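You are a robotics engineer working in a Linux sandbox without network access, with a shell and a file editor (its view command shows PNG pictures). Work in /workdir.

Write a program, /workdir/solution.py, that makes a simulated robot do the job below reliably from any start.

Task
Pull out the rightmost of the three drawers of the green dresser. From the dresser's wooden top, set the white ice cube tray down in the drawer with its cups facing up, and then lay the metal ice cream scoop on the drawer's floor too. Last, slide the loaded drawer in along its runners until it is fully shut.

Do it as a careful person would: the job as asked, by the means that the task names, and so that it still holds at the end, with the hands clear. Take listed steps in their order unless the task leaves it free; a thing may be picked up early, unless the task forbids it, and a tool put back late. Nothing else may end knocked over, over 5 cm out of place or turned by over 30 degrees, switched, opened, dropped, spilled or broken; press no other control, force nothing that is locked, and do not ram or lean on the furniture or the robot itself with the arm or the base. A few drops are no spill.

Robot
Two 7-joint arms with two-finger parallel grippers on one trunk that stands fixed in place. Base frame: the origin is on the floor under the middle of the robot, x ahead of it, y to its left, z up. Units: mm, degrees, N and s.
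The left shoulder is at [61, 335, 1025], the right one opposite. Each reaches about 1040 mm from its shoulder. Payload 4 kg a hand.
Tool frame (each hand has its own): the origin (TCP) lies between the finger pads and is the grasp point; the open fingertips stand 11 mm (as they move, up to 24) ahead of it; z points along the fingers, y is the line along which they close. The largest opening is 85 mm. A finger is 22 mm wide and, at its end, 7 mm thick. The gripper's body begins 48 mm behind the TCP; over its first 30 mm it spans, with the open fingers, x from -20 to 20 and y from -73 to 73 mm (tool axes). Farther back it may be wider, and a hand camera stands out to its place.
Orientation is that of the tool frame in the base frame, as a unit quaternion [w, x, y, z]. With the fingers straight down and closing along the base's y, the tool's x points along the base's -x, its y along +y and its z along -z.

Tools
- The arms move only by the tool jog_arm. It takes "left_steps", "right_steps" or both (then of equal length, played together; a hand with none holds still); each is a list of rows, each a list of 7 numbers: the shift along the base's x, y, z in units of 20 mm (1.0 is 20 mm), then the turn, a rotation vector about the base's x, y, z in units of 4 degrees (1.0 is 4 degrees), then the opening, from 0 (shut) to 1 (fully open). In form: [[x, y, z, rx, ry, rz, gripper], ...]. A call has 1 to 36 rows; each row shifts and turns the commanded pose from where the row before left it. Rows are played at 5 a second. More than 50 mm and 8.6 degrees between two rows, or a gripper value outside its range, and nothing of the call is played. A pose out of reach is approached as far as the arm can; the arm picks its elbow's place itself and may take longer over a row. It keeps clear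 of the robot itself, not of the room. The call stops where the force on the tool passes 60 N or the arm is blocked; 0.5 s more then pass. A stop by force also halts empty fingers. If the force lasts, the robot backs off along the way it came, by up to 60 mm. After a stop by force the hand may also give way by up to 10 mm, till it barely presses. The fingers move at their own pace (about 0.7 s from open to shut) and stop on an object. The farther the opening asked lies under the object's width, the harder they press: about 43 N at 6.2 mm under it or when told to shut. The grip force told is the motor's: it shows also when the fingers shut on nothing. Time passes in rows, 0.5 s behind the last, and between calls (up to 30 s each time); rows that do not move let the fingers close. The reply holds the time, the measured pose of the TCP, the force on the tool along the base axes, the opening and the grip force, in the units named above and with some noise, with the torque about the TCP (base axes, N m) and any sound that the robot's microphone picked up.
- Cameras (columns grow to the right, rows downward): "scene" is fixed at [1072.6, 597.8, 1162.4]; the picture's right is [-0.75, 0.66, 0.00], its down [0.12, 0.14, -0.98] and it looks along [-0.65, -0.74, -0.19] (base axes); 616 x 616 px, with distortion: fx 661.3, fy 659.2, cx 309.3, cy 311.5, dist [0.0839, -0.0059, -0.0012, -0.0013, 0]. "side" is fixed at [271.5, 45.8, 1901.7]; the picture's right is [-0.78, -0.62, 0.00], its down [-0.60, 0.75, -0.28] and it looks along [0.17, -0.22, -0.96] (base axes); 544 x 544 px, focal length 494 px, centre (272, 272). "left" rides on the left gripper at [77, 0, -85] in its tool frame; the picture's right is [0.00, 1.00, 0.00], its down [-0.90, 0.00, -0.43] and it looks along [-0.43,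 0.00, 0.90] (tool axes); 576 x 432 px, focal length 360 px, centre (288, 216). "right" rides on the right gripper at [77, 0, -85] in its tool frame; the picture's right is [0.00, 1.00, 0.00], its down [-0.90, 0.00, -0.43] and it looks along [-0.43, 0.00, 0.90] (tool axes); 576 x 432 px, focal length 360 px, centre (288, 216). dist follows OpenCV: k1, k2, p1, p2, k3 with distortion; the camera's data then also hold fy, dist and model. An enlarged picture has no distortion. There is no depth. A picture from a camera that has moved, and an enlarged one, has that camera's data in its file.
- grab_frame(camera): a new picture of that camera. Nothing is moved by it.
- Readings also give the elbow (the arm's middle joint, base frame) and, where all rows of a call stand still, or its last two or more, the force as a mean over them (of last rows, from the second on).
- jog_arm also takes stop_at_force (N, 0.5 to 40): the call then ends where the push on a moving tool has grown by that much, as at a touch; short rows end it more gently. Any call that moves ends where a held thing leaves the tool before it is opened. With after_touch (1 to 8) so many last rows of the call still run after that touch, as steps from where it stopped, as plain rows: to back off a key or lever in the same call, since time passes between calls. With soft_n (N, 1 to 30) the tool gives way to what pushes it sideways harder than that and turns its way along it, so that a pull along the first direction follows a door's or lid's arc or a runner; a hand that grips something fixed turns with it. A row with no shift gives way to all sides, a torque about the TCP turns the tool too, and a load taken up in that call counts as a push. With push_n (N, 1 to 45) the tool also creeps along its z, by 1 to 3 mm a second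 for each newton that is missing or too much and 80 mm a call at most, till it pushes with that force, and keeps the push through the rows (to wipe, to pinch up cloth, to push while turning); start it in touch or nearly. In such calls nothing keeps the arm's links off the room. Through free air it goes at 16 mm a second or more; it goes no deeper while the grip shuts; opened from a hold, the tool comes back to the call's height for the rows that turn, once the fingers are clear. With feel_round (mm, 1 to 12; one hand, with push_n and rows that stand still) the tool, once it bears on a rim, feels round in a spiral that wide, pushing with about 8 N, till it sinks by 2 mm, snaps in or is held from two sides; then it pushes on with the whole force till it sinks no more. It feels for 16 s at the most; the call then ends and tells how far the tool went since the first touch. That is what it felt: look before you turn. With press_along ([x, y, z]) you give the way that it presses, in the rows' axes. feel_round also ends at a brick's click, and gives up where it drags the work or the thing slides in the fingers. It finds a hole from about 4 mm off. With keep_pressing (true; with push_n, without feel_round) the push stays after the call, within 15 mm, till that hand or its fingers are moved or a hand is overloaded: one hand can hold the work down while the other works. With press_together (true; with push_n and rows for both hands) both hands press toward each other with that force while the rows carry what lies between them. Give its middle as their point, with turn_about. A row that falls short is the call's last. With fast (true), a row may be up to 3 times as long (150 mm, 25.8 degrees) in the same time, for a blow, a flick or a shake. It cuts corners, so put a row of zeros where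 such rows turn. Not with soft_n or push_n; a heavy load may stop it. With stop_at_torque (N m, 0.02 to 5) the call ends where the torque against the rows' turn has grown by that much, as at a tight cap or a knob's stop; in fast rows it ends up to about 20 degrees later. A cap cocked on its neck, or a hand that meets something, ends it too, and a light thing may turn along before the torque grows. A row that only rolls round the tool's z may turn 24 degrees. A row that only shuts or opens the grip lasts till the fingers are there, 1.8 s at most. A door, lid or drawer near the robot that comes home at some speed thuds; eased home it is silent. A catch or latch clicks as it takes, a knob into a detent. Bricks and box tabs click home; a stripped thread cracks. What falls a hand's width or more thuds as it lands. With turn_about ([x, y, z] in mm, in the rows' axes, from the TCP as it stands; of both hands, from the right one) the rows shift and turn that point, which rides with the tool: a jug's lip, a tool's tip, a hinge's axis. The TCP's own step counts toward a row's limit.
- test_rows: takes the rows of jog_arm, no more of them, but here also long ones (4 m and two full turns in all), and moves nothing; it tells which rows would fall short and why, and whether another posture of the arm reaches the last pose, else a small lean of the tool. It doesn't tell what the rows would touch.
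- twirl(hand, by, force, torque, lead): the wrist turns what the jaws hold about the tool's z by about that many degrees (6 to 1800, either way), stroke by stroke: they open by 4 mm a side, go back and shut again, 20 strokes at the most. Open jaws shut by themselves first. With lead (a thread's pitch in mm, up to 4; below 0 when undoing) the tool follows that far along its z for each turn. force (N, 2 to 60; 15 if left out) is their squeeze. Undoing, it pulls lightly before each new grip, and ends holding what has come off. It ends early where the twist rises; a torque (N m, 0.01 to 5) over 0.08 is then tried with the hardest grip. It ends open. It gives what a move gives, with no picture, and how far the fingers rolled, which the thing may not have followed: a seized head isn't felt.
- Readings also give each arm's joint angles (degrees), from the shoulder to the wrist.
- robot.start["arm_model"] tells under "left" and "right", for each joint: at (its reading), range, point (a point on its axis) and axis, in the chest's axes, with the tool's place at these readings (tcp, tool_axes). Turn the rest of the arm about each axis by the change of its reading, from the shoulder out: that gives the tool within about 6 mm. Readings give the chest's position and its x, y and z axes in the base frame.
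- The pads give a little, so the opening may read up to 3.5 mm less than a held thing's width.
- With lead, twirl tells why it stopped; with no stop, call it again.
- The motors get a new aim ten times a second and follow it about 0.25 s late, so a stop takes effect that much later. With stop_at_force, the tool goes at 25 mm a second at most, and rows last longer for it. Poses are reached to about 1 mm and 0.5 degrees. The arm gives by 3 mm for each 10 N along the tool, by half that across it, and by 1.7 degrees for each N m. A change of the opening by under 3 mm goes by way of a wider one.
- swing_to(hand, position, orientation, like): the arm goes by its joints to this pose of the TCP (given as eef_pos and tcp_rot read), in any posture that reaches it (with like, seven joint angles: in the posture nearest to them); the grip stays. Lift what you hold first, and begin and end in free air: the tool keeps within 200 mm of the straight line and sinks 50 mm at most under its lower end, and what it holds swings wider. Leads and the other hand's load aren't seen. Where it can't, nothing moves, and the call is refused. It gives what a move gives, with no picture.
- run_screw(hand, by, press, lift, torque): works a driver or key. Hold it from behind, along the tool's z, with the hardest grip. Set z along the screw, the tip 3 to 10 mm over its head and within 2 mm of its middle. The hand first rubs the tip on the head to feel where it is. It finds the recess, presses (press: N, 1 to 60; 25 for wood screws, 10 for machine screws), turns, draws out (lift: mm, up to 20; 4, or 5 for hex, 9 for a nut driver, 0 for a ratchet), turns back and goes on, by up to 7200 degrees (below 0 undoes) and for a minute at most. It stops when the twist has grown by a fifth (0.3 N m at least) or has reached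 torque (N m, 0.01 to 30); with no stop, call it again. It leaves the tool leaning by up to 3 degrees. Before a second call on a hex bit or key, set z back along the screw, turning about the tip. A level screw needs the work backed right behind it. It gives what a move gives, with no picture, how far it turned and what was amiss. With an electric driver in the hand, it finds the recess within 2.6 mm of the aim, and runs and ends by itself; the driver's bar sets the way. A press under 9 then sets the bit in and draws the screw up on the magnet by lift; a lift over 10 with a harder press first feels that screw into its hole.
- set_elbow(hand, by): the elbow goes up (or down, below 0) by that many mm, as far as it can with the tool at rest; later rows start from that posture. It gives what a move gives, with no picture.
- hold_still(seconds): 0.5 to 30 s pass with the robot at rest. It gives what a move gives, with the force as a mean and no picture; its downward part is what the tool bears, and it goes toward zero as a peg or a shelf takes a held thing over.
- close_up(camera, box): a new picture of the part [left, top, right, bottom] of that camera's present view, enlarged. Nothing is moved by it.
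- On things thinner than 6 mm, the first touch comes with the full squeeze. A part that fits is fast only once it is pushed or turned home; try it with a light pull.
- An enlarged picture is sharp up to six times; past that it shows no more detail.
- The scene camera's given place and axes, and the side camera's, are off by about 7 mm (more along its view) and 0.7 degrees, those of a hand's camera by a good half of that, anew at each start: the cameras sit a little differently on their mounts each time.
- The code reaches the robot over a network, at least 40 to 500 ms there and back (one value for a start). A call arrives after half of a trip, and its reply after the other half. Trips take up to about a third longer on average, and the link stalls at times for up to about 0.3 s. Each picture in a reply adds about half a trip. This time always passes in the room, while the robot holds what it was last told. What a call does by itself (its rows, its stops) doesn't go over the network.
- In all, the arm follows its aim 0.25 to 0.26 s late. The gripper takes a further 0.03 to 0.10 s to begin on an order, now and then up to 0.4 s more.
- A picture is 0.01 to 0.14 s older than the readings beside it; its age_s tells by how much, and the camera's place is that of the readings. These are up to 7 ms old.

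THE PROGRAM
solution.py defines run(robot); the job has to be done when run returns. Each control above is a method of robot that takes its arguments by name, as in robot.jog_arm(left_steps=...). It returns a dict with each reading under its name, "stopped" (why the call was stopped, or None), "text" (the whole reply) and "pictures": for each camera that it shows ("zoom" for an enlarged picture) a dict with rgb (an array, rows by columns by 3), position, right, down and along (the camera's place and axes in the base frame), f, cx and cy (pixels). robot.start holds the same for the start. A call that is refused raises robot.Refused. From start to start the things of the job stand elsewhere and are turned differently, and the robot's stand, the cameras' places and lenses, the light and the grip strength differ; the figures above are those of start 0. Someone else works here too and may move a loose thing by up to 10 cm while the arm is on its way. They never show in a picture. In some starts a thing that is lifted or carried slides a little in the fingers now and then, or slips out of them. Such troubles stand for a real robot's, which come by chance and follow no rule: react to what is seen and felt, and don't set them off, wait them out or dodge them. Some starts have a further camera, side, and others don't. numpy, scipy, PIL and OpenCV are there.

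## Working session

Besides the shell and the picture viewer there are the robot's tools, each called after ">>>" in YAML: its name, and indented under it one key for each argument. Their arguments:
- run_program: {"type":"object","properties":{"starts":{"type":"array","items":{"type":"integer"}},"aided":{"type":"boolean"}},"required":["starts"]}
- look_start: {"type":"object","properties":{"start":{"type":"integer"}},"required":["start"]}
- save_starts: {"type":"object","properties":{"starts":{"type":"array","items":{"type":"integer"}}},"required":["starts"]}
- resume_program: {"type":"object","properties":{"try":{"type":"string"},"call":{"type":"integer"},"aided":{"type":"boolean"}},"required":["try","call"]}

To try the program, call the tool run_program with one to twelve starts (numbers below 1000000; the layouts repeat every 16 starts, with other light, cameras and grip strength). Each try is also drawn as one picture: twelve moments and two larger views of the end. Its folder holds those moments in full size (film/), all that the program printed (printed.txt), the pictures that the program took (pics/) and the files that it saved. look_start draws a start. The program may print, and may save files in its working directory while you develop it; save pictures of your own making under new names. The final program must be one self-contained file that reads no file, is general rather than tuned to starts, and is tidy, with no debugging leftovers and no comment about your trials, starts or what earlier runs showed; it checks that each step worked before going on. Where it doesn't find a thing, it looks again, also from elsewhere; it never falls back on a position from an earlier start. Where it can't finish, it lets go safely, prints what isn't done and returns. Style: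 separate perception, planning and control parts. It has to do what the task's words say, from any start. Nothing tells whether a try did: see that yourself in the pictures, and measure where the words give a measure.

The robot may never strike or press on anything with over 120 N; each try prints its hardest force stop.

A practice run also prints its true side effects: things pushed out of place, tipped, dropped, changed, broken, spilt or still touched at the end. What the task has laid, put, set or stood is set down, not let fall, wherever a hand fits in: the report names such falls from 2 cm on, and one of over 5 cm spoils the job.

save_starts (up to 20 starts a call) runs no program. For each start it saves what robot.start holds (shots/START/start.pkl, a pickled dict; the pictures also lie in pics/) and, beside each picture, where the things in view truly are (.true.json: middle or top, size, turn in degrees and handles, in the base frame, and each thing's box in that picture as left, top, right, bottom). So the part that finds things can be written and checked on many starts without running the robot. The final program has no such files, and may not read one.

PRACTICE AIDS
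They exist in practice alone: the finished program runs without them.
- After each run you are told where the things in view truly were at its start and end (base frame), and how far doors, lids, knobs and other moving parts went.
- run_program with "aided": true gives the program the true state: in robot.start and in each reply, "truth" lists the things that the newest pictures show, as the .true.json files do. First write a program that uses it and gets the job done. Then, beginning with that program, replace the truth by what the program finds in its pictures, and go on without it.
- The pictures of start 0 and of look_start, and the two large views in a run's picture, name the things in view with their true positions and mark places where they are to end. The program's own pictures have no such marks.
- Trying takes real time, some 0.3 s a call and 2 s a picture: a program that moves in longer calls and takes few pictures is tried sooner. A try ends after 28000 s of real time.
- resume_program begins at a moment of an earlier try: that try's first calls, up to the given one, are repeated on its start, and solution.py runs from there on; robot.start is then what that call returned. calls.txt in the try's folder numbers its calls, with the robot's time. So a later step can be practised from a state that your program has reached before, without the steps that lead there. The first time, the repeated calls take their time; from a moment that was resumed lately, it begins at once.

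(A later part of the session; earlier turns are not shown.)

```bash
cd /workdir; cat src/c_see.py
```

```text
# ================================================================================================
# Perception
# ================================================================================================

REDNESS, WARMTH = np.array([1.0, -1.0, 0.0]), np.array([1.0, 0.0, -1.0])     # mixes of log r, g, b


class View:
    """A picture in log colours, its camera, and which pixels the robot itself hides."""

    def __init__(self, picture, mount=np.eye(4)):
        axes = np.column_stack([picture["right"], picture["down"], picture["along"]])
        self.camera = pose(picture["position"], Rotation.from_matrix(axes).as_matrix()) @ mount
        self.focal = np.array([picture["f"], picture.get("fy") or picture["f"]])
        self.centre = np.array([picture["cx"], picture["cy"]]) - 0.5
        self.distortion = picture.get("dist")
        self.colours = np.log(np.asarray(picture["rgb"], np.float32)[..., :3] + 10)
        self.hidden = np.zeros(self.colours.shape[:2], np.uint8)

    def pixels(self, points):
        """Where points of the base frame appear; far outside the picture if they are not ahead."""
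        local = carried(inverse(self.camera), points)
        flat = local[..., :2] / np.maximum(local[..., 2:], 1e-3)
        if self.distortion is not None:
            k1, k2, p1, p2, k3 = self.distortion
            r = np.minimum((flat ** 2).sum(-1, keepdims=True), 1)
            flat = (flat * (1 + k1 * r + k2 * r ** 2 + k3 * r ** 3 + 2 * (flat @ [p2, p1])[..., None])
                    + r * [p2, p1])
        return np.clip(flat * self.focal + self.centre, -9000, 9000)

    def hide_balls(self, centres, radii):
        depths = carried(inverse(self.camera), centres)[:, 2]
        for pixel, radius, depth in zip(self.pixels(centres), radii, depths):
            if depth > radius:
                cv2.circle(self.hidden, tuple(pixel.astype(int).tolist()), int(self.focal[0] * radius / depth), 1, -1)

    def hide_shape(self, corners):
        cv2.fillConvexPoly(self.hidden, cv2.convexHull(self.pixels(corners).astype(np.int32)), 1)

    def hide_fingers(self, tool, opening):
        inner, tip = opening / 2 - 1, finger_reach(opening) + 1
        pad = np.vstack([lattice((-12, 12), (inner, inner + 9), (tip, tip - 38)),
                         lattice((-9, 9), [inner + 17], (tip - 10, tip - 38))])
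        linkage = np.vstack([lattice((-14, 16), (inner + 2, inner + 28), [tip - 32]), lattice((-20, 20), (8, 75), [-62])])
        for side, part in product((1, -1), (pad, linkage)):
            self.hide_shape(carried(tool, part * [1, side, 1]))

    def of_surface(self, dresser, surface, boxes):
        """This view with only those pixels whose rays get to the surface (dresser's frame) past all the boxes."""
        columns, rows = np.meshgrid(*[np.arange(size) for size in self.hidden.shape[::-1]])
        flat = (np.stack([columns, rows], -1) - self.centre) / self.focal
        camera = inverse(dresser) @ self.camera
        eye, rays = camera[:3, 3], np.dstack([flat, np.ones(flat.shape[:2])]) @ camera[:3, :3].T
        rays *= (surface.z - eye[2]) / np.minimum(rays[..., 2:], -1e-6)
        spots = eye[:2] + rays[..., :2]
        kept = (spots > surface.low).all(-1) & (spots < surface.high).all(-1)
        for box in np.asarray(boxes, float):
            a, b = (box[0::2] - eye) / rays[kept], (box[1::2] - eye) / rays[kept]
            kept[kept] = np.minimum(a, b).max(-1).clip(0) >= np.maximum(a, b).min(-1).clip(max=0.99)
        view = copy(self)
        view.hidden = self.hidden | ~kept
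        return view

    def colours_at(self, pixels, blur=0.7):
        """Colours at these pixels; NaN where the picture doesn't show the room."""
        image = cv2.GaussianBlur(self.colours, (0, 0), blur)
        image[self.hidden > 0] = np.nan
        flat = np.float32(pixels).reshape(-1, 2)
        rows = np.resize(flat, (len(flat) // 1024 + 1, 1024, 2))
        found = cv2.remap(image, rows, None, cv2.INTER_LINEAR, borderValue=(np.nan,) * 3)
        return found.reshape(-1, 3)[:len(flat)].reshape(*pixels.shape[:-1], 3)

    def edge_normals(self, points, tangents):
        along = self.pixels(points + 0.5 * tangents) - self.pixels(points)
        return along[..., ::-1] * [1, -1] / np.maximum(np.linalg.norm(along, axis=-1, keepdims=True), 1e-9)

    def edge_strengths(self, pixels, normals, reach, mix=None):
        """How much the colour changes across these edges: in any way, or by how much one mix falls."""
        near, far = self.colours_at(np.stack([pixels - reach * normals, pixels + reach * normals]), 0.3 + reach / 2.5)
        return np.linalg.norm(near - far, axis=-1) if mix is None else (near - far) @ mix


def placed(points, spots):
    """The points as they lie for each of many level placements (rows of x, y, yaw)."""
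    cos, sin = np.cos(np.radians(spots[:, 2:])), np.sin(np.radians(spots[:, 2:]))
    x, y, z = np.transpose(points)
    return np.stack([spots[:, :1] + cos * x - sin * y, spots[:, 1:2] + sin * x + cos * y, z + 0 * cos], -1)


def best_near(score, centre, spans, count=7):
    """The best of a lattice of values round the centre."""
    candidates = centre + lattice(*[np.linspace(-span, span, count) for span in spans])
    return candidates[np.argmax(score(candidates))]


def nudge(change):
    """The small rigid motion given by three shifts and a rotation vector."""
    return pose(change[:3], Rotation.from_rotvec(change[3:], degrees=True).as_matrix())


def fit_edges(sights, frame, doubt, reaches, mix=None):
    """Move a frame so that the edges fixed in it fall on edges of the pictures.

    sights holds (view, points, tangents); doubt says how far each of the frame's six freedoms may be off;
    reaches are the widths of the search in pixels, round by round. Also gives the share of edge points met.
    """
    change, met = np.zeros(6), 0.0

    def misses(scaled):
        moved = frame @ nudge(scaled * doubt)
        return np.concatenate([((view.pixels(carried(moved, points)) - targets) * normals).sum(1) * weights
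                               for view, points, targets, normals, weights in matches] + [0.5 * scaled])

    for reach in reaches:
        moved, matches, offsets = frame @ nudge(change * doubt), [], []
        for view, points, tangents in sights:
            pixels = view.pixels(carried(moved, points))
            normals = view.edge_normals(carried(moved, points), tangents @ moved[:3, :3].T)
            steps = np.linspace(-reach, reach, 41)
            strengths = view.edge_strengths(pixels + steps[:, None, None] * normals, normals, 1.2, mix)
            seen = np.isfinite(strengths).all(0)
            strengths, pixels, normals = strengths[:, seen], pixels[seen], normals[seen]
            best = (strengths * (1 - 0.3 * (steps[:, None] / reach) ** 2)).argmax(0)
            weights = np.clip(strengths.max(0) / 0.15, 0, 1) * (best % 40 > 0)
            matches.append((view, points[seen], pixels + steps[best, None] * normals, normals, weights))
            offsets.append(np.where(weights > 0.3, np.abs(steps[best]), np.inf))
        offsets = np.concatenate(offsets)
        met = np.sum(offsets < 0.42 * reach) / max(len(offsets), 20)
        change = least_squares(misses, change, loss="cauchy", f_scale=reach / 4).x
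    return frame @ nudge(change * doubt), met


def calibrate_camera(picture, tool, opening):
    """How a hand camera really sits, told by where it sees its open fingers; None if they aren't made out."""
    view = View(picture)
    points, tangents = edge_points(FINGER_EDGES, 6)
    points = np.vstack([(points + opening / 2 * Y) * [1, side, 1] for side in (1, -1)])
    tangents = np.vstack([tangents * [1, side, 1] for side in (1, -1)])
    to_camera = inverse(view.camera) @ tool
    points, tangents = carried(to_camera, points), tangents @ to_camera[:3, :3].T
    normals = view.edge_normals(carried(view.camera, points), tangents @ view.camera[:3, :3].T)
    shift = np.zeros(3)
    for spans, count, reach in (((13, 13, 20), 17, 4), ((3, 3, 5), 7, 2)):
        def score(shifts):
            pixels = view.pixels(carried(view.camera, points + shifts[:, None]))
            return np.nan_to_num(view.edge_strengths(pixels, normals, reach)).clip(max=0.8).mean(1)
        shift = best_near(score, shift, spans, count)
    seen, met = fit_edges([(view, points, tangents)], view.camera @ pose(shift), [4, 4, 4, 0.4, 0.4, 0.4], (8, 6, 4, 3))
    return inverse(seen) @ view.camera if met > 0.85 else None


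def locate_dresser(views):
    """The dresser's frame, roughly: its red top and knob against the green paint and the floor."""
    along, deep = np.linspace(-400, 260, 16), np.linspace(30, 210, 6)
    ring = np.radians(np.arange(0, 360, 45))
    red = np.vstack([lattice(along, [25], [TOP_Z]), lattice([TOP_RIGHT - 25], deep, [TOP_Z]), [KNOB] * len(ring)])
    pale = np.vstack([lattice(along, [-20], [TOP_Z - 50]), lattice([TOP_RIGHT + 30], deep, [TOP_Z]),
                      KNOB + 55 * np.column_stack([np.cos(ring), 0 * ring, np.sin(ring)])])
    weights = np.r_[np.ones(len(along)), np.full(len(deep), 1.5), np.full(len(ring), 0.7)]

    def score(spots):
        total = 0
        for view in views:
            colours = view.colours_at(view.pixels(placed(np.vstack([red, pale]), spots)), 3.0) @ REDNESS
            total = total + np.nan_to_num(colours[:, :len(red)] - colours[:, len(red):]).clip(-0.3, 0.45) @ weights
        return total

    spots = lattice(np.arange(250, 900, 20), np.arange(-600, 400, 20), np.arange(-165, -14, 5))
    spot = spots[np.argmax(np.concatenate([score(part) for part in np.array_split(spots, 10)]))]
    spot = best_near(score, spot, (24, 24, 5), 9)
    return level_pose(*spot[:2], 0, spot[2])


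def refine_dresser(views, dresser):
    """The dresser's frame from the front and right edges of its top; None unless both are made out."""
    def front(view):
        z = TOP_UNDER if carried(inverse(dresser), view.camera[:3, 3])[1] < TOP_FRONT else TOP_Z - 4
        return view, *edge_points([((TOP_RIGHT - 15, TOP_FRONT, z), (-400, TOP_FRONT, z))], 70)

    def right(view):
        return view, *edge_points([((TOP_RIGHT, 215, TOP_Z - 4), (TOP_RIGHT, 20, TOP_Z - 4))], 40)

    if not views:
        return None
    fronts, rights = [front(view) for view in views], [right(view) for view in views]
    fitted, _ = fit_edges(fronts + rights, dresser, [30, 30, 0, 0, 0, 4], (32, 16, 6), WARMTH)
    met = [fit_edges(sights, fitted, np.zeros(6), [4], WARMTH)[1] for sights in (fronts, rights)]
    return fitted if min(met) > 0.6 else None


def locate_knob(view, expected):
    """The knob's middle (a frame turned like the dresser's) from its red outline; None if it isn't there."""
    def outline(frame):
        eye = carried(inverse(frame), view.camera[:3, 3]) / KNOB_RADII
        sight, ring = unit(eye), np.radians(np.arange(0, 360, 8))[:, None]
        first = unit(np.cross(sight, Z))
        spokes = np.cos(ring) * first + np.sin(ring) * np.cross(sight, first)
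        points = eye / (eye @ eye) + spokes * np.sqrt(1 - 1 / (eye @ eye))
        return points * KNOB_RADII, np.cross(spokes, sight) * KNOB_RADII / KNOB_RADII.max()

    def score(shifts):
        pixels = view.pixels(carried(expected, shifts[:, None] + points))
        return np.nan_to_num(view.edge_strengths(pixels, normals, 4, REDNESS)).mean(1)

    points, tangents = outline(expected)
    normals = view.edge_normals(carried(expected, points), tangents @ expected[:3, :3].T)
    frame = expected @ pose(best_near(score, np.zeros(3), (12, 36, 2), 19))
    for reaches in ((8, 5), (4, 3)):
        frame, met = fit_edges([(view, *outline(frame))], frame, [4, 10, 1, 0, 0, 0], reaches)
    return frame if met > 0.6 else None


def likeness(view, thing, frames):
    """For each placement: the evidence that the thing lies there, how closely the picture follows its
    pale shape against the wood (up to 1), and the share of the thing that is in view."""
    inner, outer = carried_by_each(frames, thing.inner), carried_by_each(frames, thing.outer)
    outwards = (thing.outer - thing.outer.clip(thing.inner.min(0), thing.inner.max(0))) * [1, 1, 0]
    on_near_side = ((view.camera[:3, 3] - outer) * (outwards @ frames[:, :3, :3].transpose(0, 2, 1))).sum(-1) > 0
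    outer[..., 2] -= on_near_side * thing.outer[:, 2]
    warmth = view.colours_at(view.pixels(np.hstack([inner, outer])), 1.0) @ WARMTH
    seen = np.isfinite(warmth)
    counts = seen.sum(1, keepdims=True).clip(1)
    pale, shape = [seen * (values - (seen * values).sum(1, keepdims=True) / counts)
                   for values in (-np.nan_to_num(warmth), np.arange(seen.shape[1]) < len(thing.inner))]
    evidence = (pale * shape).sum(1)
    closeness = evidence / np.sqrt((pale ** 2 + seen * 0.005).sum(1) * (shape ** 2).sum(1) + 1e-9)
    return evidence, closeness, seen[:, :len(thing.inner)].mean(1)


def match(view, thing, frames):
    evidence, closeness, _ = likeness(view, thing, frames)
    return evidence * closeness ** 4


def search_surface(view, thing, dresser, surface):
    """The level pose on the surface at which the picture looks most like the thing; None if it is bare."""
    def score(spots):
        return match(view, thing, dresser @ level_poses(spots, surface.z))

    cells = lattice(*[np.arange(*limits, thing.search_step) for limits in zip(surface.low, surface.high)], [surface.z + 15])
    warmth = view.colours_at(view.pixels(carried(dresser, cells)), 1.5) @ WARMTH
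    seen = np.isfinite(warmth)
    pale = cells[seen][warmth[seen] < np.percentile(warmth[seen], 85) - 0.18, :2] if seen.any() else []
    if not len(pale):
        return None
    spots = np.array([(x, y, yaw) for (x, y), yaw in product(pale, range(0, thing.period, 6))])
    scores = np.concatenate([score(part) for part in np.array_split(spots, len(spots) // 5000 + 1)])
    spots = np.array([best_near(score, spot, (12, 6, 4)) for spot in spots[np.argsort(-scores)[:12]]])
    return dresser @ level_poses(best_near(score, spots[score(spots).argmax()], (6, 6, 2))[None], surface.z)[0]


def fit_thing(view, thing, frame, changes, doubt):
    """The thing's pose from its edges, and the share of them that was met.

    The fit starts from the best of the given changes of the frame.
    """
    eye = carried(inverse(frame), view.camera[:3, 3])
    scale = view.focal[0] / np.linalg.norm(eye)
    points, tangents = thing.edges(eye)
    normals = view.edge_normals(carried(frame, points), tangents @ frame[:3, :3].T)
    strengths = view.edge_strengths(view.pixels(carried_by_each(frame @ changes, points)), normals, 2 * scale)
    frame = frame @ changes[np.nan_to_num(strengths).clip(max=0.5).mean(1).argmax()]
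    sight = view, *thing.edges(carried(inverse(frame), view.camera[:3, 3]))
    return fit_edges([sight], frame, np.array(doubt), np.array([3.5, 3, 3]) * max(scale, 1))


def settle(view, thing, frame):
    """The level pose near this one that fits the picture best, and the share of its edges that was met."""
    spot = best_near(lambda spots: match(view, thing, frame @ level_poses(spots, 0)), np.zeros(3), (4, 8, 4))
    changes = level_poses(spot + lattice(np.linspace(-12, 12, 13), np.linspace(-6, 6, 9), np.linspace(-4, 4, 9)), 0)
    return fit_thing(view, thing, frame, changes, [4, 4, 0, 0, 0, 2])


def find_thing(view, thing, dresser, surface, expected=None):
    """The thing's pose on the surface (dresser's frame), or None unless it is made out for sure.

    Where it is expected, a part of it in view will do.
    """
    frame = search_surface(view, thing, dresser, surface)
    if frame is None:
        return None
    frame, closeness = settle(view, thing, frame)
```

```bash
cd /workdir; cat src/d_kin.py src/e_plan.py
```

```text
# ================================================================================================
# Planning: the arms and the room
# ================================================================================================

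class Arm:
    """Kinematics and outline of one arm. All methods work on many postures at once."""

    def __init__(self, start, hand):
        model = start["arm_model"][hand]
        chest = pose(start["chest position"], np.transpose(start["chest axes"]))
        self.low, self.high = np.transpose(model["range"])
        self.reference = np.array(model["at"])
        self.points = carried(chest, model["point"])
        self.axes = np.array([unit(chest[:3, :3] @ axis) for axis in model["axis"]])
        self.tool = chest @ pose(model["tcp"], Rotation.from_matrix(np.transpose(model["tool_axes"])).as_matrix())
        tools, joints, axes = self.forward(np.zeros((1, 7)))
        self.upright = tools[0, :3, :3]
        self.senses = np.sign(np.sum(axes[0] * [Z, Y, Z, Y, Z, Y, Z], axis=1))
        self.shoulder = np.array([*joints[0, 0, :2], joints[0, 1, 2]])
        self.lengths = np.diff([*joints[0, 1::2, 2], tools[0, 2, 3]])

    def forward(self, angles):
        """Tool poses, and a point on and the direction of each joint's axis."""
        change = np.radians(angles - self.reference)[..., None, None]
        frame = np.tile(np.eye(4), (len(angles), 1, 1))
        joints, axes = [], []
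        for k, (point, axis) in enumerate(zip(self.points, self.axes)):
            joints.append(frame[:, :3, :3] @ point + frame[:, :3, 3])
            axes.append(frame[:, :3, :3] @ axis)
            cross = np.cross(np.eye(3), axis)
            frame[:, :3, :3] = frame[:, :3, :3] @ (np.eye(3) + np.sin(change[:, k]) * cross
                                                   + (1 - np.cos(change[:, k])) * (cross @ cross))
            frame[:, :3, 3] = joints[-1] - frame[:, :3, :3] @ point
        return frame @ self.tool, np.stack(joints, 1), np.stack(axes, 1)

    def follow(self, angles, goals, rounds=3):
        """The nearest postures that reach the goals, as the arm itself goes, and what is missing (mm)."""
        lever = 300.0
        for remaining in range(rounds, -1, -1):
            tools, joints, axes = self.forward(angles)
            spin = np.cross(tools[:, :3, :3], goals[..., :3, :3], axis=-2).sum(-1) / 2
            error = np.hstack([(goals[..., :3, 3] - tools[:, :3, 3]) / lever, spin])
            if not remaining:
                return angles, lever * np.linalg.norm(error, axis=1)
            rates = np.concatenate([np.cross(axes, tools[:, None, :3, 3] - joints) / lever, axes], 2)
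            gram = rates.transpose(0, 2, 1) @ rates + 1e-3 * np.eye(6)
            angles = angles + np.degrees(rates @ np.linalg.solve(gram, error[..., None]))[..., 0]

    def postures(self, goal):
        """Postures that reach the goal: the elbow all round its circle, shoulder and wrist either way."""
        upper, fore, hand = self.lengths
        reach = goal[:3, 3] - hand * goal[:3, 2] - self.shoulder
        cosine = (reach @ reach - upper ** 2 - fore ** 2) / (2 * upper * fore)
        if abs(cosine) >= 1:
            return np.empty((0, 7))
        bend = np.arccos(cosine)
        lead = np.arctan2(fore * np.sin(bend), upper + fore * cosine)
        first = Rotation.from_euler("ZY", [np.arctan2(reach[1], reach[0]), np.arccos(unit(reach)[2]) - lead])
        shoulders = Rotation.from_rotvec(np.radians(np.arange(-115, 120, 15))[:, None] * unit(reach)) * first
        wrists = (shoulders * Rotation.from_rotvec(bend * Y)).inv() * Rotation.from_matrix(goal[:3, :3] @ self.upright.T)
        either = [[e, e * [1, -1, 1] + [180, 0, 180]] for e in (r.as_euler("ZYZ", True) for r in (shoulders, wrists))]
        elbow = np.full((len(shoulders), 1), np.degrees(bend))
        angles = wrapped(np.vstack([np.hstack([s, elbow, w]) for s, w in product(*either)]) * self.senses)
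        angles, missing = self.follow(angles, goal)
        return angles[(missing < 1) & (self.slack(angles) > 0)]

    def slack(self, angles):
        """Degrees left to the nearest joint limit or to a stretched elbow."""
        return np.minimum(np.minimum(angles - self.low, self.high - angles).min(-1), angles[..., 3] - 10)

    def balls(self, angles):
        """Centres and radii of balls that cover the links, the hand and the fingers, in that order."""
        tools, joints, _ = self.forward(angles)
        hand = np.vstack([HAND_BALLS, FINGER_BALLS])
        links = [joints[:, a] + share * (joints[:, b] - joints[:, a]) for a, b, share, _ in LINK_BALLS]
        return (np.hstack([np.stack(links, 1), carried_by_each(tools, hand[:, :3])]),
                np.r_[[ball[3] for ball in LINK_BALLS], hand[:, 3]])

    def reaches(self, goal):
        wrist = goal[:3, 3] - self.lengths[2] * goal[:3, 2]
        return np.linalg.norm(wrist - self.shoulder) < self.lengths[:2].sum()


def box_gaps(centres, radii, boxes):
    """Each ball's distance from the nearest of the boxes (rows of x, x, y, y, z, z limits); far ones are left out."""
    columns = np.ascontiguousarray(centres.reshape(-1, 3).T, np.float32)
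    horizon = np.max(radii) + 2 * ROUTE_GAP
    least, most = columns.min(1, initial=np.inf)[:, None] - horizon, columns.max(1, initial=-np.inf)[:, None] + horizon
    squares = np.full(columns.shape[1], horizon ** 2, np.float32)
    for low, high in np.float32(boxes).reshape(-1, 3, 2, 1).transpose(0, 2, 1, 3):
        if (low < most).all() and (high > least).all():
            squares = np.minimum(squares, ((columns - columns.clip(low, high)) ** 2).sum(0))
    return np.sqrt(squares).reshape(centres.shape[:-1]) - radii


def ball_gaps(centres, radii, others, other_radii):
    """Each ball's distance from the nearest of the other balls."""
    squares = ((centres ** 2).sum(-1)[..., None] + (others ** 2).sum(-1)[..., None, :]
               - 2 * centres @ np.swapaxes(others, -1, -2))
    return (np.sqrt(np.abs(squares)) - other_radii).min(-1) - radii


def crowding(gaps):
    """The cost of coming this close to something."""
    return np.where(gaps > LEAST_GAP, 0.08 * np.maximum(25 - gaps, 0) ** 2, np.inf)


class Room:
    """What one arm has to keep clear of: the dresser, the robot's stand, the other arm and itself."""

    def __init__(self, arm, dresser, travel, other_arm):
        self.arm, self.dresser, self.other_arm = arm, dresser, other_arm
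        self.boxes = [*DRESSER_BOXES, THINGS_BOX, *drawer_boxes(travel)]

    def gaps(self, angles):
        """The gap round each of the arm's balls in each posture."""
        centres, radii = self.arm.balls(angles)
        own, hand = ball_gaps(centres, radii, *self.other_arm), slice(LINKS.stop, None)
        own[:, 2:] = np.minimum(own[:, 2:], box_gaps(centres[:, 2:], radii[2:], STAND_BOXES))
        own[:, hand] = np.minimum(own[:, hand], ball_gaps(centres[:, hand], radii[hand], centres[:, :3], radii[:3]))
        return np.minimum(own - SELF_GAP, box_gaps(carried(inverse(self.dresser), centres), radii, self.boxes))


def joint_distance(a, b):
    return np.linalg.norm((a - b) * [1.5, 1.5, 1.2, 1.2, 0.7, 0.7, 0.5], axis=-1)


def find_route(room, start, goal):
    """Postures that lead from start to goal through free air, or None."""
    def clear(a, b):
        count = int(np.abs(b - a).max() / 4) + 2
        steps = a[:, None] + np.linspace(0, 1, count)[:, None] * (b - a)[:, None]
        gaps = room.gaps(steps.reshape(-1, 7)).min(1).reshape(len(a), count)
        away = np.minimum(joint_distance(steps, start) / 3 + end_gaps[0], joint_distance(steps, goal) / 3 + end_gaps[1])
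        return (gaps >= np.minimum(away - 2, ROUTE_GAP)).all(1)

    end_gaps = room.gaps(np.array([start, goal])).min(1)
    if clear(start[None], goal[None])[0]:
        return [goal]
    random = np.random.default_rng(0)
    for spread in (15, 30, 50):
        vias = start + random.random((300, 1)) * (goal - start) + random.normal(0, spread, (300, 7))
        vias = vias[(room.arm.slack(vias) > 3) & (room.gaps(vias).min(1) > ROUTE_GAP)]
        vias = vias[np.argsort(joint_distance(vias, start) + joint_distance(vias, goal))[:80]]
        if not len(vias):
            continue
        out, back = clear(np.tile(start, (len(vias), 1)), vias), clear(vias, np.tile(goal, (len(vias), 1)))
        if (out & back).any():
            return [vias[out & back][0], goal]
        pairs = np.array(list(product(vias[out][:10], vias[back][:10])))
        if len(pairs):
            linked = pairs[clear(pairs[:, 0], pairs[:, 1])]
            if len(linked):
                return [*linked[0], goal]
    return None


Option = namedtuple("Option", "path cost detail")       # tool poses, how little it is liked, what it is for
Plan = namedtuple("Plan", "hand option route cost")     # the route leads to the path's first pose


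def rate_options(room, options, present):
    """(cost, option, first posture) of each way to go along one of the paths, which are of equal length."""
    arm = room.arm
    options = [option for option in options if all(map(arm.reaches, option.path))]
    found = [arm.postures(option.path[0]) for option in options]
    if not sum(map(len, found)):
        return []
    angles, which = np.vstack(found), np.repeat(np.arange(len(options)), [len(f) for f in found])
    free = room.gaps(angles).min(1) > SWING_GAP
    angles, which = angles[free], which[free]
    first, slack, gap = angles, np.full(len(angles), 20.0), np.full(len(angles), np.inf)
    for leg in range(len(options[0].path)):
        ends = [(option.path[max(leg - 1, 0)], option.path[leg]) for option in options]
        count = int(np.max([apart(a, b) / [40, 10] for a, b in ends])) + 1
        for goals in np.stack([between(a, b, count) for a, b in ends], 1):
            if not len(angles):
                return []
            angles, missing = arm.follow(angles, goals[which], 2)
            gaps = room.gaps(angles)
            slack, gap = np.minimum(slack, arm.slack(angles)), np.minimum(gap, gaps[:, LINKS].min(1) - 5)
            good = (missing < 2) & (slack > LEAST_SLACK) & (gap > LEAST_GAP) & (gaps[:, NOT_FINGERS].min(1) > LEAST_GAP)
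            angles, which, first, slack, gap = angles[good], which[good], first[good], slack[good], gap[good]
    costs = (np.array([option.cost for option in options])[which] + 0.1 * (20 - slack) ** 2 + crowding(gap)
             + 0.06 * joint_distance(first, present))
    return [(cost, options[k], posture) for cost, k, posture in zip(costs, which, first)]


def choose_plan(options, arms, best=None):
    """The cheapest plan among the options, or the best so far.

    arms gives for each hand its posture, the room for the option's path and the room for the way there.
    """
    options = sorted(options, key=lambda option: option.cost)
    for first in range(0, len(options), 30):
        for hand, (present, path_room, route_room) in arms.items():
            batch = [option for option in options[first:first + 30] if best is None or option.cost + 10 < best.cost]
            for cost, option, posture in sorted(rate_options(path_room, batch, present), key=lambda rated: rated[0])[:4]:
                if best is not None and cost >= best.cost:
                    break
                route = find_route(route_room, present, posture)
                if route:
                    best = Plan(hand, option, route, cost)
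    return best


# ================================================================================================
# Planning: looks, grasps and paths (options are given in the base frame)
# ================================================================================================

LIFT, HOVER, KNOB_STANDOFF = 42.0, 110.0, 75.0


def rest_options(hand):
    side = 1 if hand == "left" else -1
    return [Option([tool_pose((x, side * y, z), -Z, turn(Z, yaw) @ Y)], abs(x - 250) / 5, None)
            for x, y, z, yaw in lattice((200, 250), [490], [1200], range(0, 360, 30))]


def look_options(dresser, lens, eye, target):
    """Poses whose camera looks at the target from near the eye, preferably upright."""
    options = []
    for offset, roll in product(lattice((-40, 0, 40), (-40, 0), (-50, 0)), range(-180, 180, 30)):
        along = unit(np.subtract(target, eye) - offset)
        camera = tool_pose(eye + offset, along, turn(along, roll) @ np.cross(along, X))
        options.append(Option([dresser @ camera @ inverse(lens)], np.abs(offset).sum() / 8 + abs(roll) / 2, None))
    return options


def greatest_travel(dresser):
    """How far the drawer can come out short of its stop and of the robot's stand."""
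    face = lattice(np.linspace(-PANEL_HALF, PANEL_HALF, 9), [PANEL_FACE], [PANEL_LOW])
    return next((travel for travel in np.arange(DRAWER_TRAVEL - 10, 0, -2)
                 if box_gaps(carried(dresser, face - travel * Y), 0, STAND_BOXES).min() > 8), 0)


def knob_pose(dresser, travel):
    return dresser @ pose(KNOB - travel * Y)


def knob_options(dresser, start, ends):
    """Ways to take the knob at one travel of the drawer and to leave it at another (the first is preferred)."""
    options = []
    for end, side, pitch, flip in product(ends, (-90, -75, -50, -25, 0, 25, 50, 75), (30, 45, 60), (1, -1)):
        tilt = turn(Y, side) @ turn(X, -pitch)
        grip = tool_pose((0, 0, 0), tilt @ Y, flip * tilt @ X)
        taken, left = knob_pose(dresser, start) @ grip, knob_pose(dresser, end) @ grip
        options.append(Option([backed(taken, KNOB_STANDOFF), taken, left, backed(left, KNOB_STANDOFF)],
                              abs(pitch - 45) / 2 + 2 * abs(end - ends[0]), (grip, end)))
    return options


Grasp = namedtuple("Grasp", "tool approach opening cost")       # tool pose and last way in, in the thing's frame


def tray_grasps():
    """The fingers go into two cups and pinch the wall between them; the hand may lean along that wall."""
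    middle = product(lattice(range(-2, 3), [0]), [(Y, 30, 0)], ((0, 22), (8, 19), (15, 14)))
    cross = product(lattice(np.arange(-2.5, 3), (-0.5, 0.5)), [(X, 20, 12)], ((0, 22), (10, 20), (20, 17), (30, 15)))
    for cups, (closing, opening, cost), (lean, depth) in [*middle, *cross]:
        for ahead, flip in product((1, -1) if lean else [1], (1, -1)):
            along, tilt = ahead * np.cross(Z, closing), np.radians(lean)
            pointing = np.sin(tilt) * along - np.cos(tilt) * Z
            inside = (depth + 11 * np.sin(tilt)) * np.tan(tilt) / 2 * along - depth * Z
            tip = np.r_[cups * CUP_PITCH, TRAY_HEIGHT] + inside
            yield Grasp(tool_pose(tip - TIP_AHEAD * pointing, pointing, flip * closing), unit(inside), opening,
                        cost + 4 * cups[0] ** 2 + 2 * (22 - depth))


def scoop_grasps():
    """The fingers take the handle near the scoop's balance, their tips just over the wood."""
    for lean, roll, flip in product((0, -12, 12, -25, 25, -40, 40), (0, -10, 10, -20, 20), (1, -1)):
        tilt = turn(X, roll) @ turn(Y, lean)
        pointing, opening = -tilt @ Z, 42 if roll else 46
        tip_height = 3 + 9 * abs(tilt[2, 0]) + (opening / 2 + 4) * abs(tilt[2, 1])
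        on_axis = np.array([-25, 0, 13]) + (13 - tip_height) / -pointing[2] * pointing
        yield Grasp(tool_pose(on_axis - TIP_AHEAD * pointing, pointing, flip * tilt @ Y), pointing, opening,
                    lean ** 2 / 60 + roll ** 2 / 10)


GRASPS = {thing.name: sorted(grasps, key=lambda grasp: grasp.cost)
          for thing, grasps in ((TRAY, tray_grasps()), (SCOOP, scoop_grasps()))}
# Where a thing may lie across the drawer (x) and how it may be turned: the tray leaves room for the scoop.
BERTHS = {TRAY.name: ((55, -55), (0, 180)), SCOOP.name: (range(-140, 141, 8), (0, 90, 180, 270))}
Transfer = namedtuple("Transfer", "grasp start frames stowed")  # frames: the thing's poses from lifted to laid down


def handling_cost(grasp, stowed):
    """A poor grasp may do for a short way low over the top, but counts far more on the way into the drawer."""
    return 3 * grasp.cost if stowed else grasp.cost + 45


class Carrier:
    """Plans how one thing gets from where it lies into the drawer. Works in the dresser's frame."""

    def __init__(self, thing, start, travel, obstacles):
        self.thing, self.start, self.travel, self.obstacles = thing, start, travel, obstacles
        self.boxes = DRESSER_BOXES + drawer_boxes(travel)
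        self.in_drawer = start[2, 3] < DRAWER_RIM

    def crowding(self, grasp, frames, leaving=False):
        """The cost of the gaps round the load and round the hand, at each of these poses of the thing.

        On leaving its place, the thing may stay as close to others as it lay.
        """
        fingers = [(0, side * (grasp.opening / 2 + y), z, radius) for side in (-1, 1)
                   for y, z, radius in ((1, 13, 10), (12, -20, 16))]
        hand = np.vstack([fingers, HAND_BALLS])
        radii = np.r_[self.thing.balls[:, 3], hand[:, 3]]
        centres = carried_by_each(frames, np.vstack([self.thing.balls[:, :3], carried(grasp.tool, hand[:, :3])]))
        gaps = box_gaps(centres, radii, self.boxes)
        for obstacle in self.obstacles:
            gaps = np.minimum(gaps, ball_gaps(centres, radii, *obstacle))
        if leaving:
            own = gaps[:, :len(self.thing.balls)]
            own += max(0, 2 * LEAST_GAP - own[0].min())
        return crowding(gaps[:, :-len(HAND_BALLS)].min(1)) + crowding(gaps[:, -len(HAND_BALLS):].min(1))

    def ways_into_drawer(self, grasp):
        """(cost, poses): down through the opening, on at a low level to where there is most room, and down."""
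        across, turns = BERTHS[self.thing.name]
        front = DRAWER_FRONT - self.travel
        for yaw in turns:
            spots = lattice(across, np.arange(front + 30, 0, 6), [yaw])
            costs = (self.crowding(grasp, level_poses(spots, DRAWER_FLOOR))
                     + 0.03 * np.abs(spots[:, 1] - front / 2) + 0.05 * np.abs(spots[:, 0] - across[0]))
            if not np.isfinite(costs.min()):
                continue
            goal = spots[costs.argmin()]
            changes = lattice((0, -30 * np.sign(goal[0])), range(-72, 25, 6), range(-60, 61, 20))
            entering = 0.05 * np.abs(changes[:, :2]).sum(1) + 0.1 * np.abs(changes[:, 2])
            worst = np.zeros(len(changes))
            for z in np.linspace(TOP_Z, DRAWER_FLOOR + LIFT, 12):
                left = np.isfinite(worst)
                if left.any():
                    worst[left] = np.maximum(worst[left], self.crowding(grasp, level_poses(goal + changes[left], z)))
            for sense in (-1, 0, 1):
                chosen = np.where(np.sign(changes[:, 2]) == sense, entering + worst, np.inf)
                if np.isfinite(chosen.min()):
                    entry = level_poses(goal + changes[[chosen.argmin()]], DRAWER_FLOOR + LIFT)[0]
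                    laid = level_poses(goal[None], DRAWER_FLOOR)[0]
                    yield (costs.min() + chosen.min()) / 2, [shifted(entry, (TOP_Z - DRAWER_FLOOR) * Z), entry,
                                                             shifted(laid, LIFT * Z), laid]

    def ways_to_front(self, grasp):
        """(cost, poses): to a free place at the top's front, from where it can be taken afresh."""
        for yaw in range(0, 360, 45):
            spots = lattice(range(-140, 141, 40), (80, 110, 140), [yaw])
            costs = (self.crowding(grasp, level_poses(spots, TOP_Z + 14)) / 2
                     + 0.1 * np.linalg.norm(spots[:, :2] - (20, 80), axis=1))
            if np.isfinite(costs.min()):
                laid = level_poses(spots[[costs.argmin()]], TOP_Z)[0]
                yield costs.min() - 6 + abs(wrapped(yaw, 180)) / 6, [shifted(laid, LIFT * Z)] * 3 + [laid]

    def approach(self, grasp):
        """The tool's poses on its way in: where the swing ends, where it looks, where it grasps."""
        taken = self.start @ grasp.tool
        hover = shifted(backed(taken, HOVER), -Y * np.clip(taken[1, 3] - 150, 0, 40))
        return [backed(hover, 130 * self.in_drawer), hover, taken]

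    def options(self, grasp, stowed, dresser):
        """Options with this grasp that end in the drawer, or else at the top's front."""
        lifted = shifted(self.start, LIFT * Z)
        taking = self.crowding(grasp, lifted[None], True)[0]
        if not np.isfinite(taking):
            return
        for cost, ending in (self.ways_into_drawer if stowed else self.ways_to_front)(grasp):
            if self.in_drawer:
                ending[:2] = lifted, lifted
            drawn = shifted(lifted, (ending[0] - lifted)[:3, 3] * [0.3, 0.6, 0])
            frames = [lifted, drawn, *ending]
            legs = [np.array([a, *between(a, b, int(max(apart(a, b) / [20, 8])) + 1)]) for a, b in zip(frames, frames[1:-1])]
            if all(np.isfinite(self.crowding(grasp, leg, leg is legs[0])).all() for leg in legs):
                path = [dresser @ tool for tool in self.approach(grasp) + [frame @ grasp.tool for frame in frames]]
                cost += handling_cost(grasp, stowed) + taking / 2 + apart(drawn, ending[0])[1] / 20
                yield Option(path, cost, Transfer(grasp, self.start, frames, stowed))

    def plan(self, dresser, arms):
        """Straight into the drawer if a good grasp allows it, or else to the top's front first."""
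        grasps = [grasp for grasp in GRASPS[self.thing.name]
                  if any(room.arm.reaches(dresser @ self.start @ grasp.tool) for _, room, _ in arms.values())]
        kinds = sorted(product(grasps, [True] if self.in_drawer else [True, False]), key=lambda kind: handling_cost(*kind))
        best = None
        for first in range(0, len(kinds), 12):
            if best is None or handling_cost(*kinds[first]) + 20 < best.cost:
                options = [option for kind in kinds[first:first + 12] for option in self.options(*kind, dresser)]
                best = choose_plan(options, arms, best)
        return best
```

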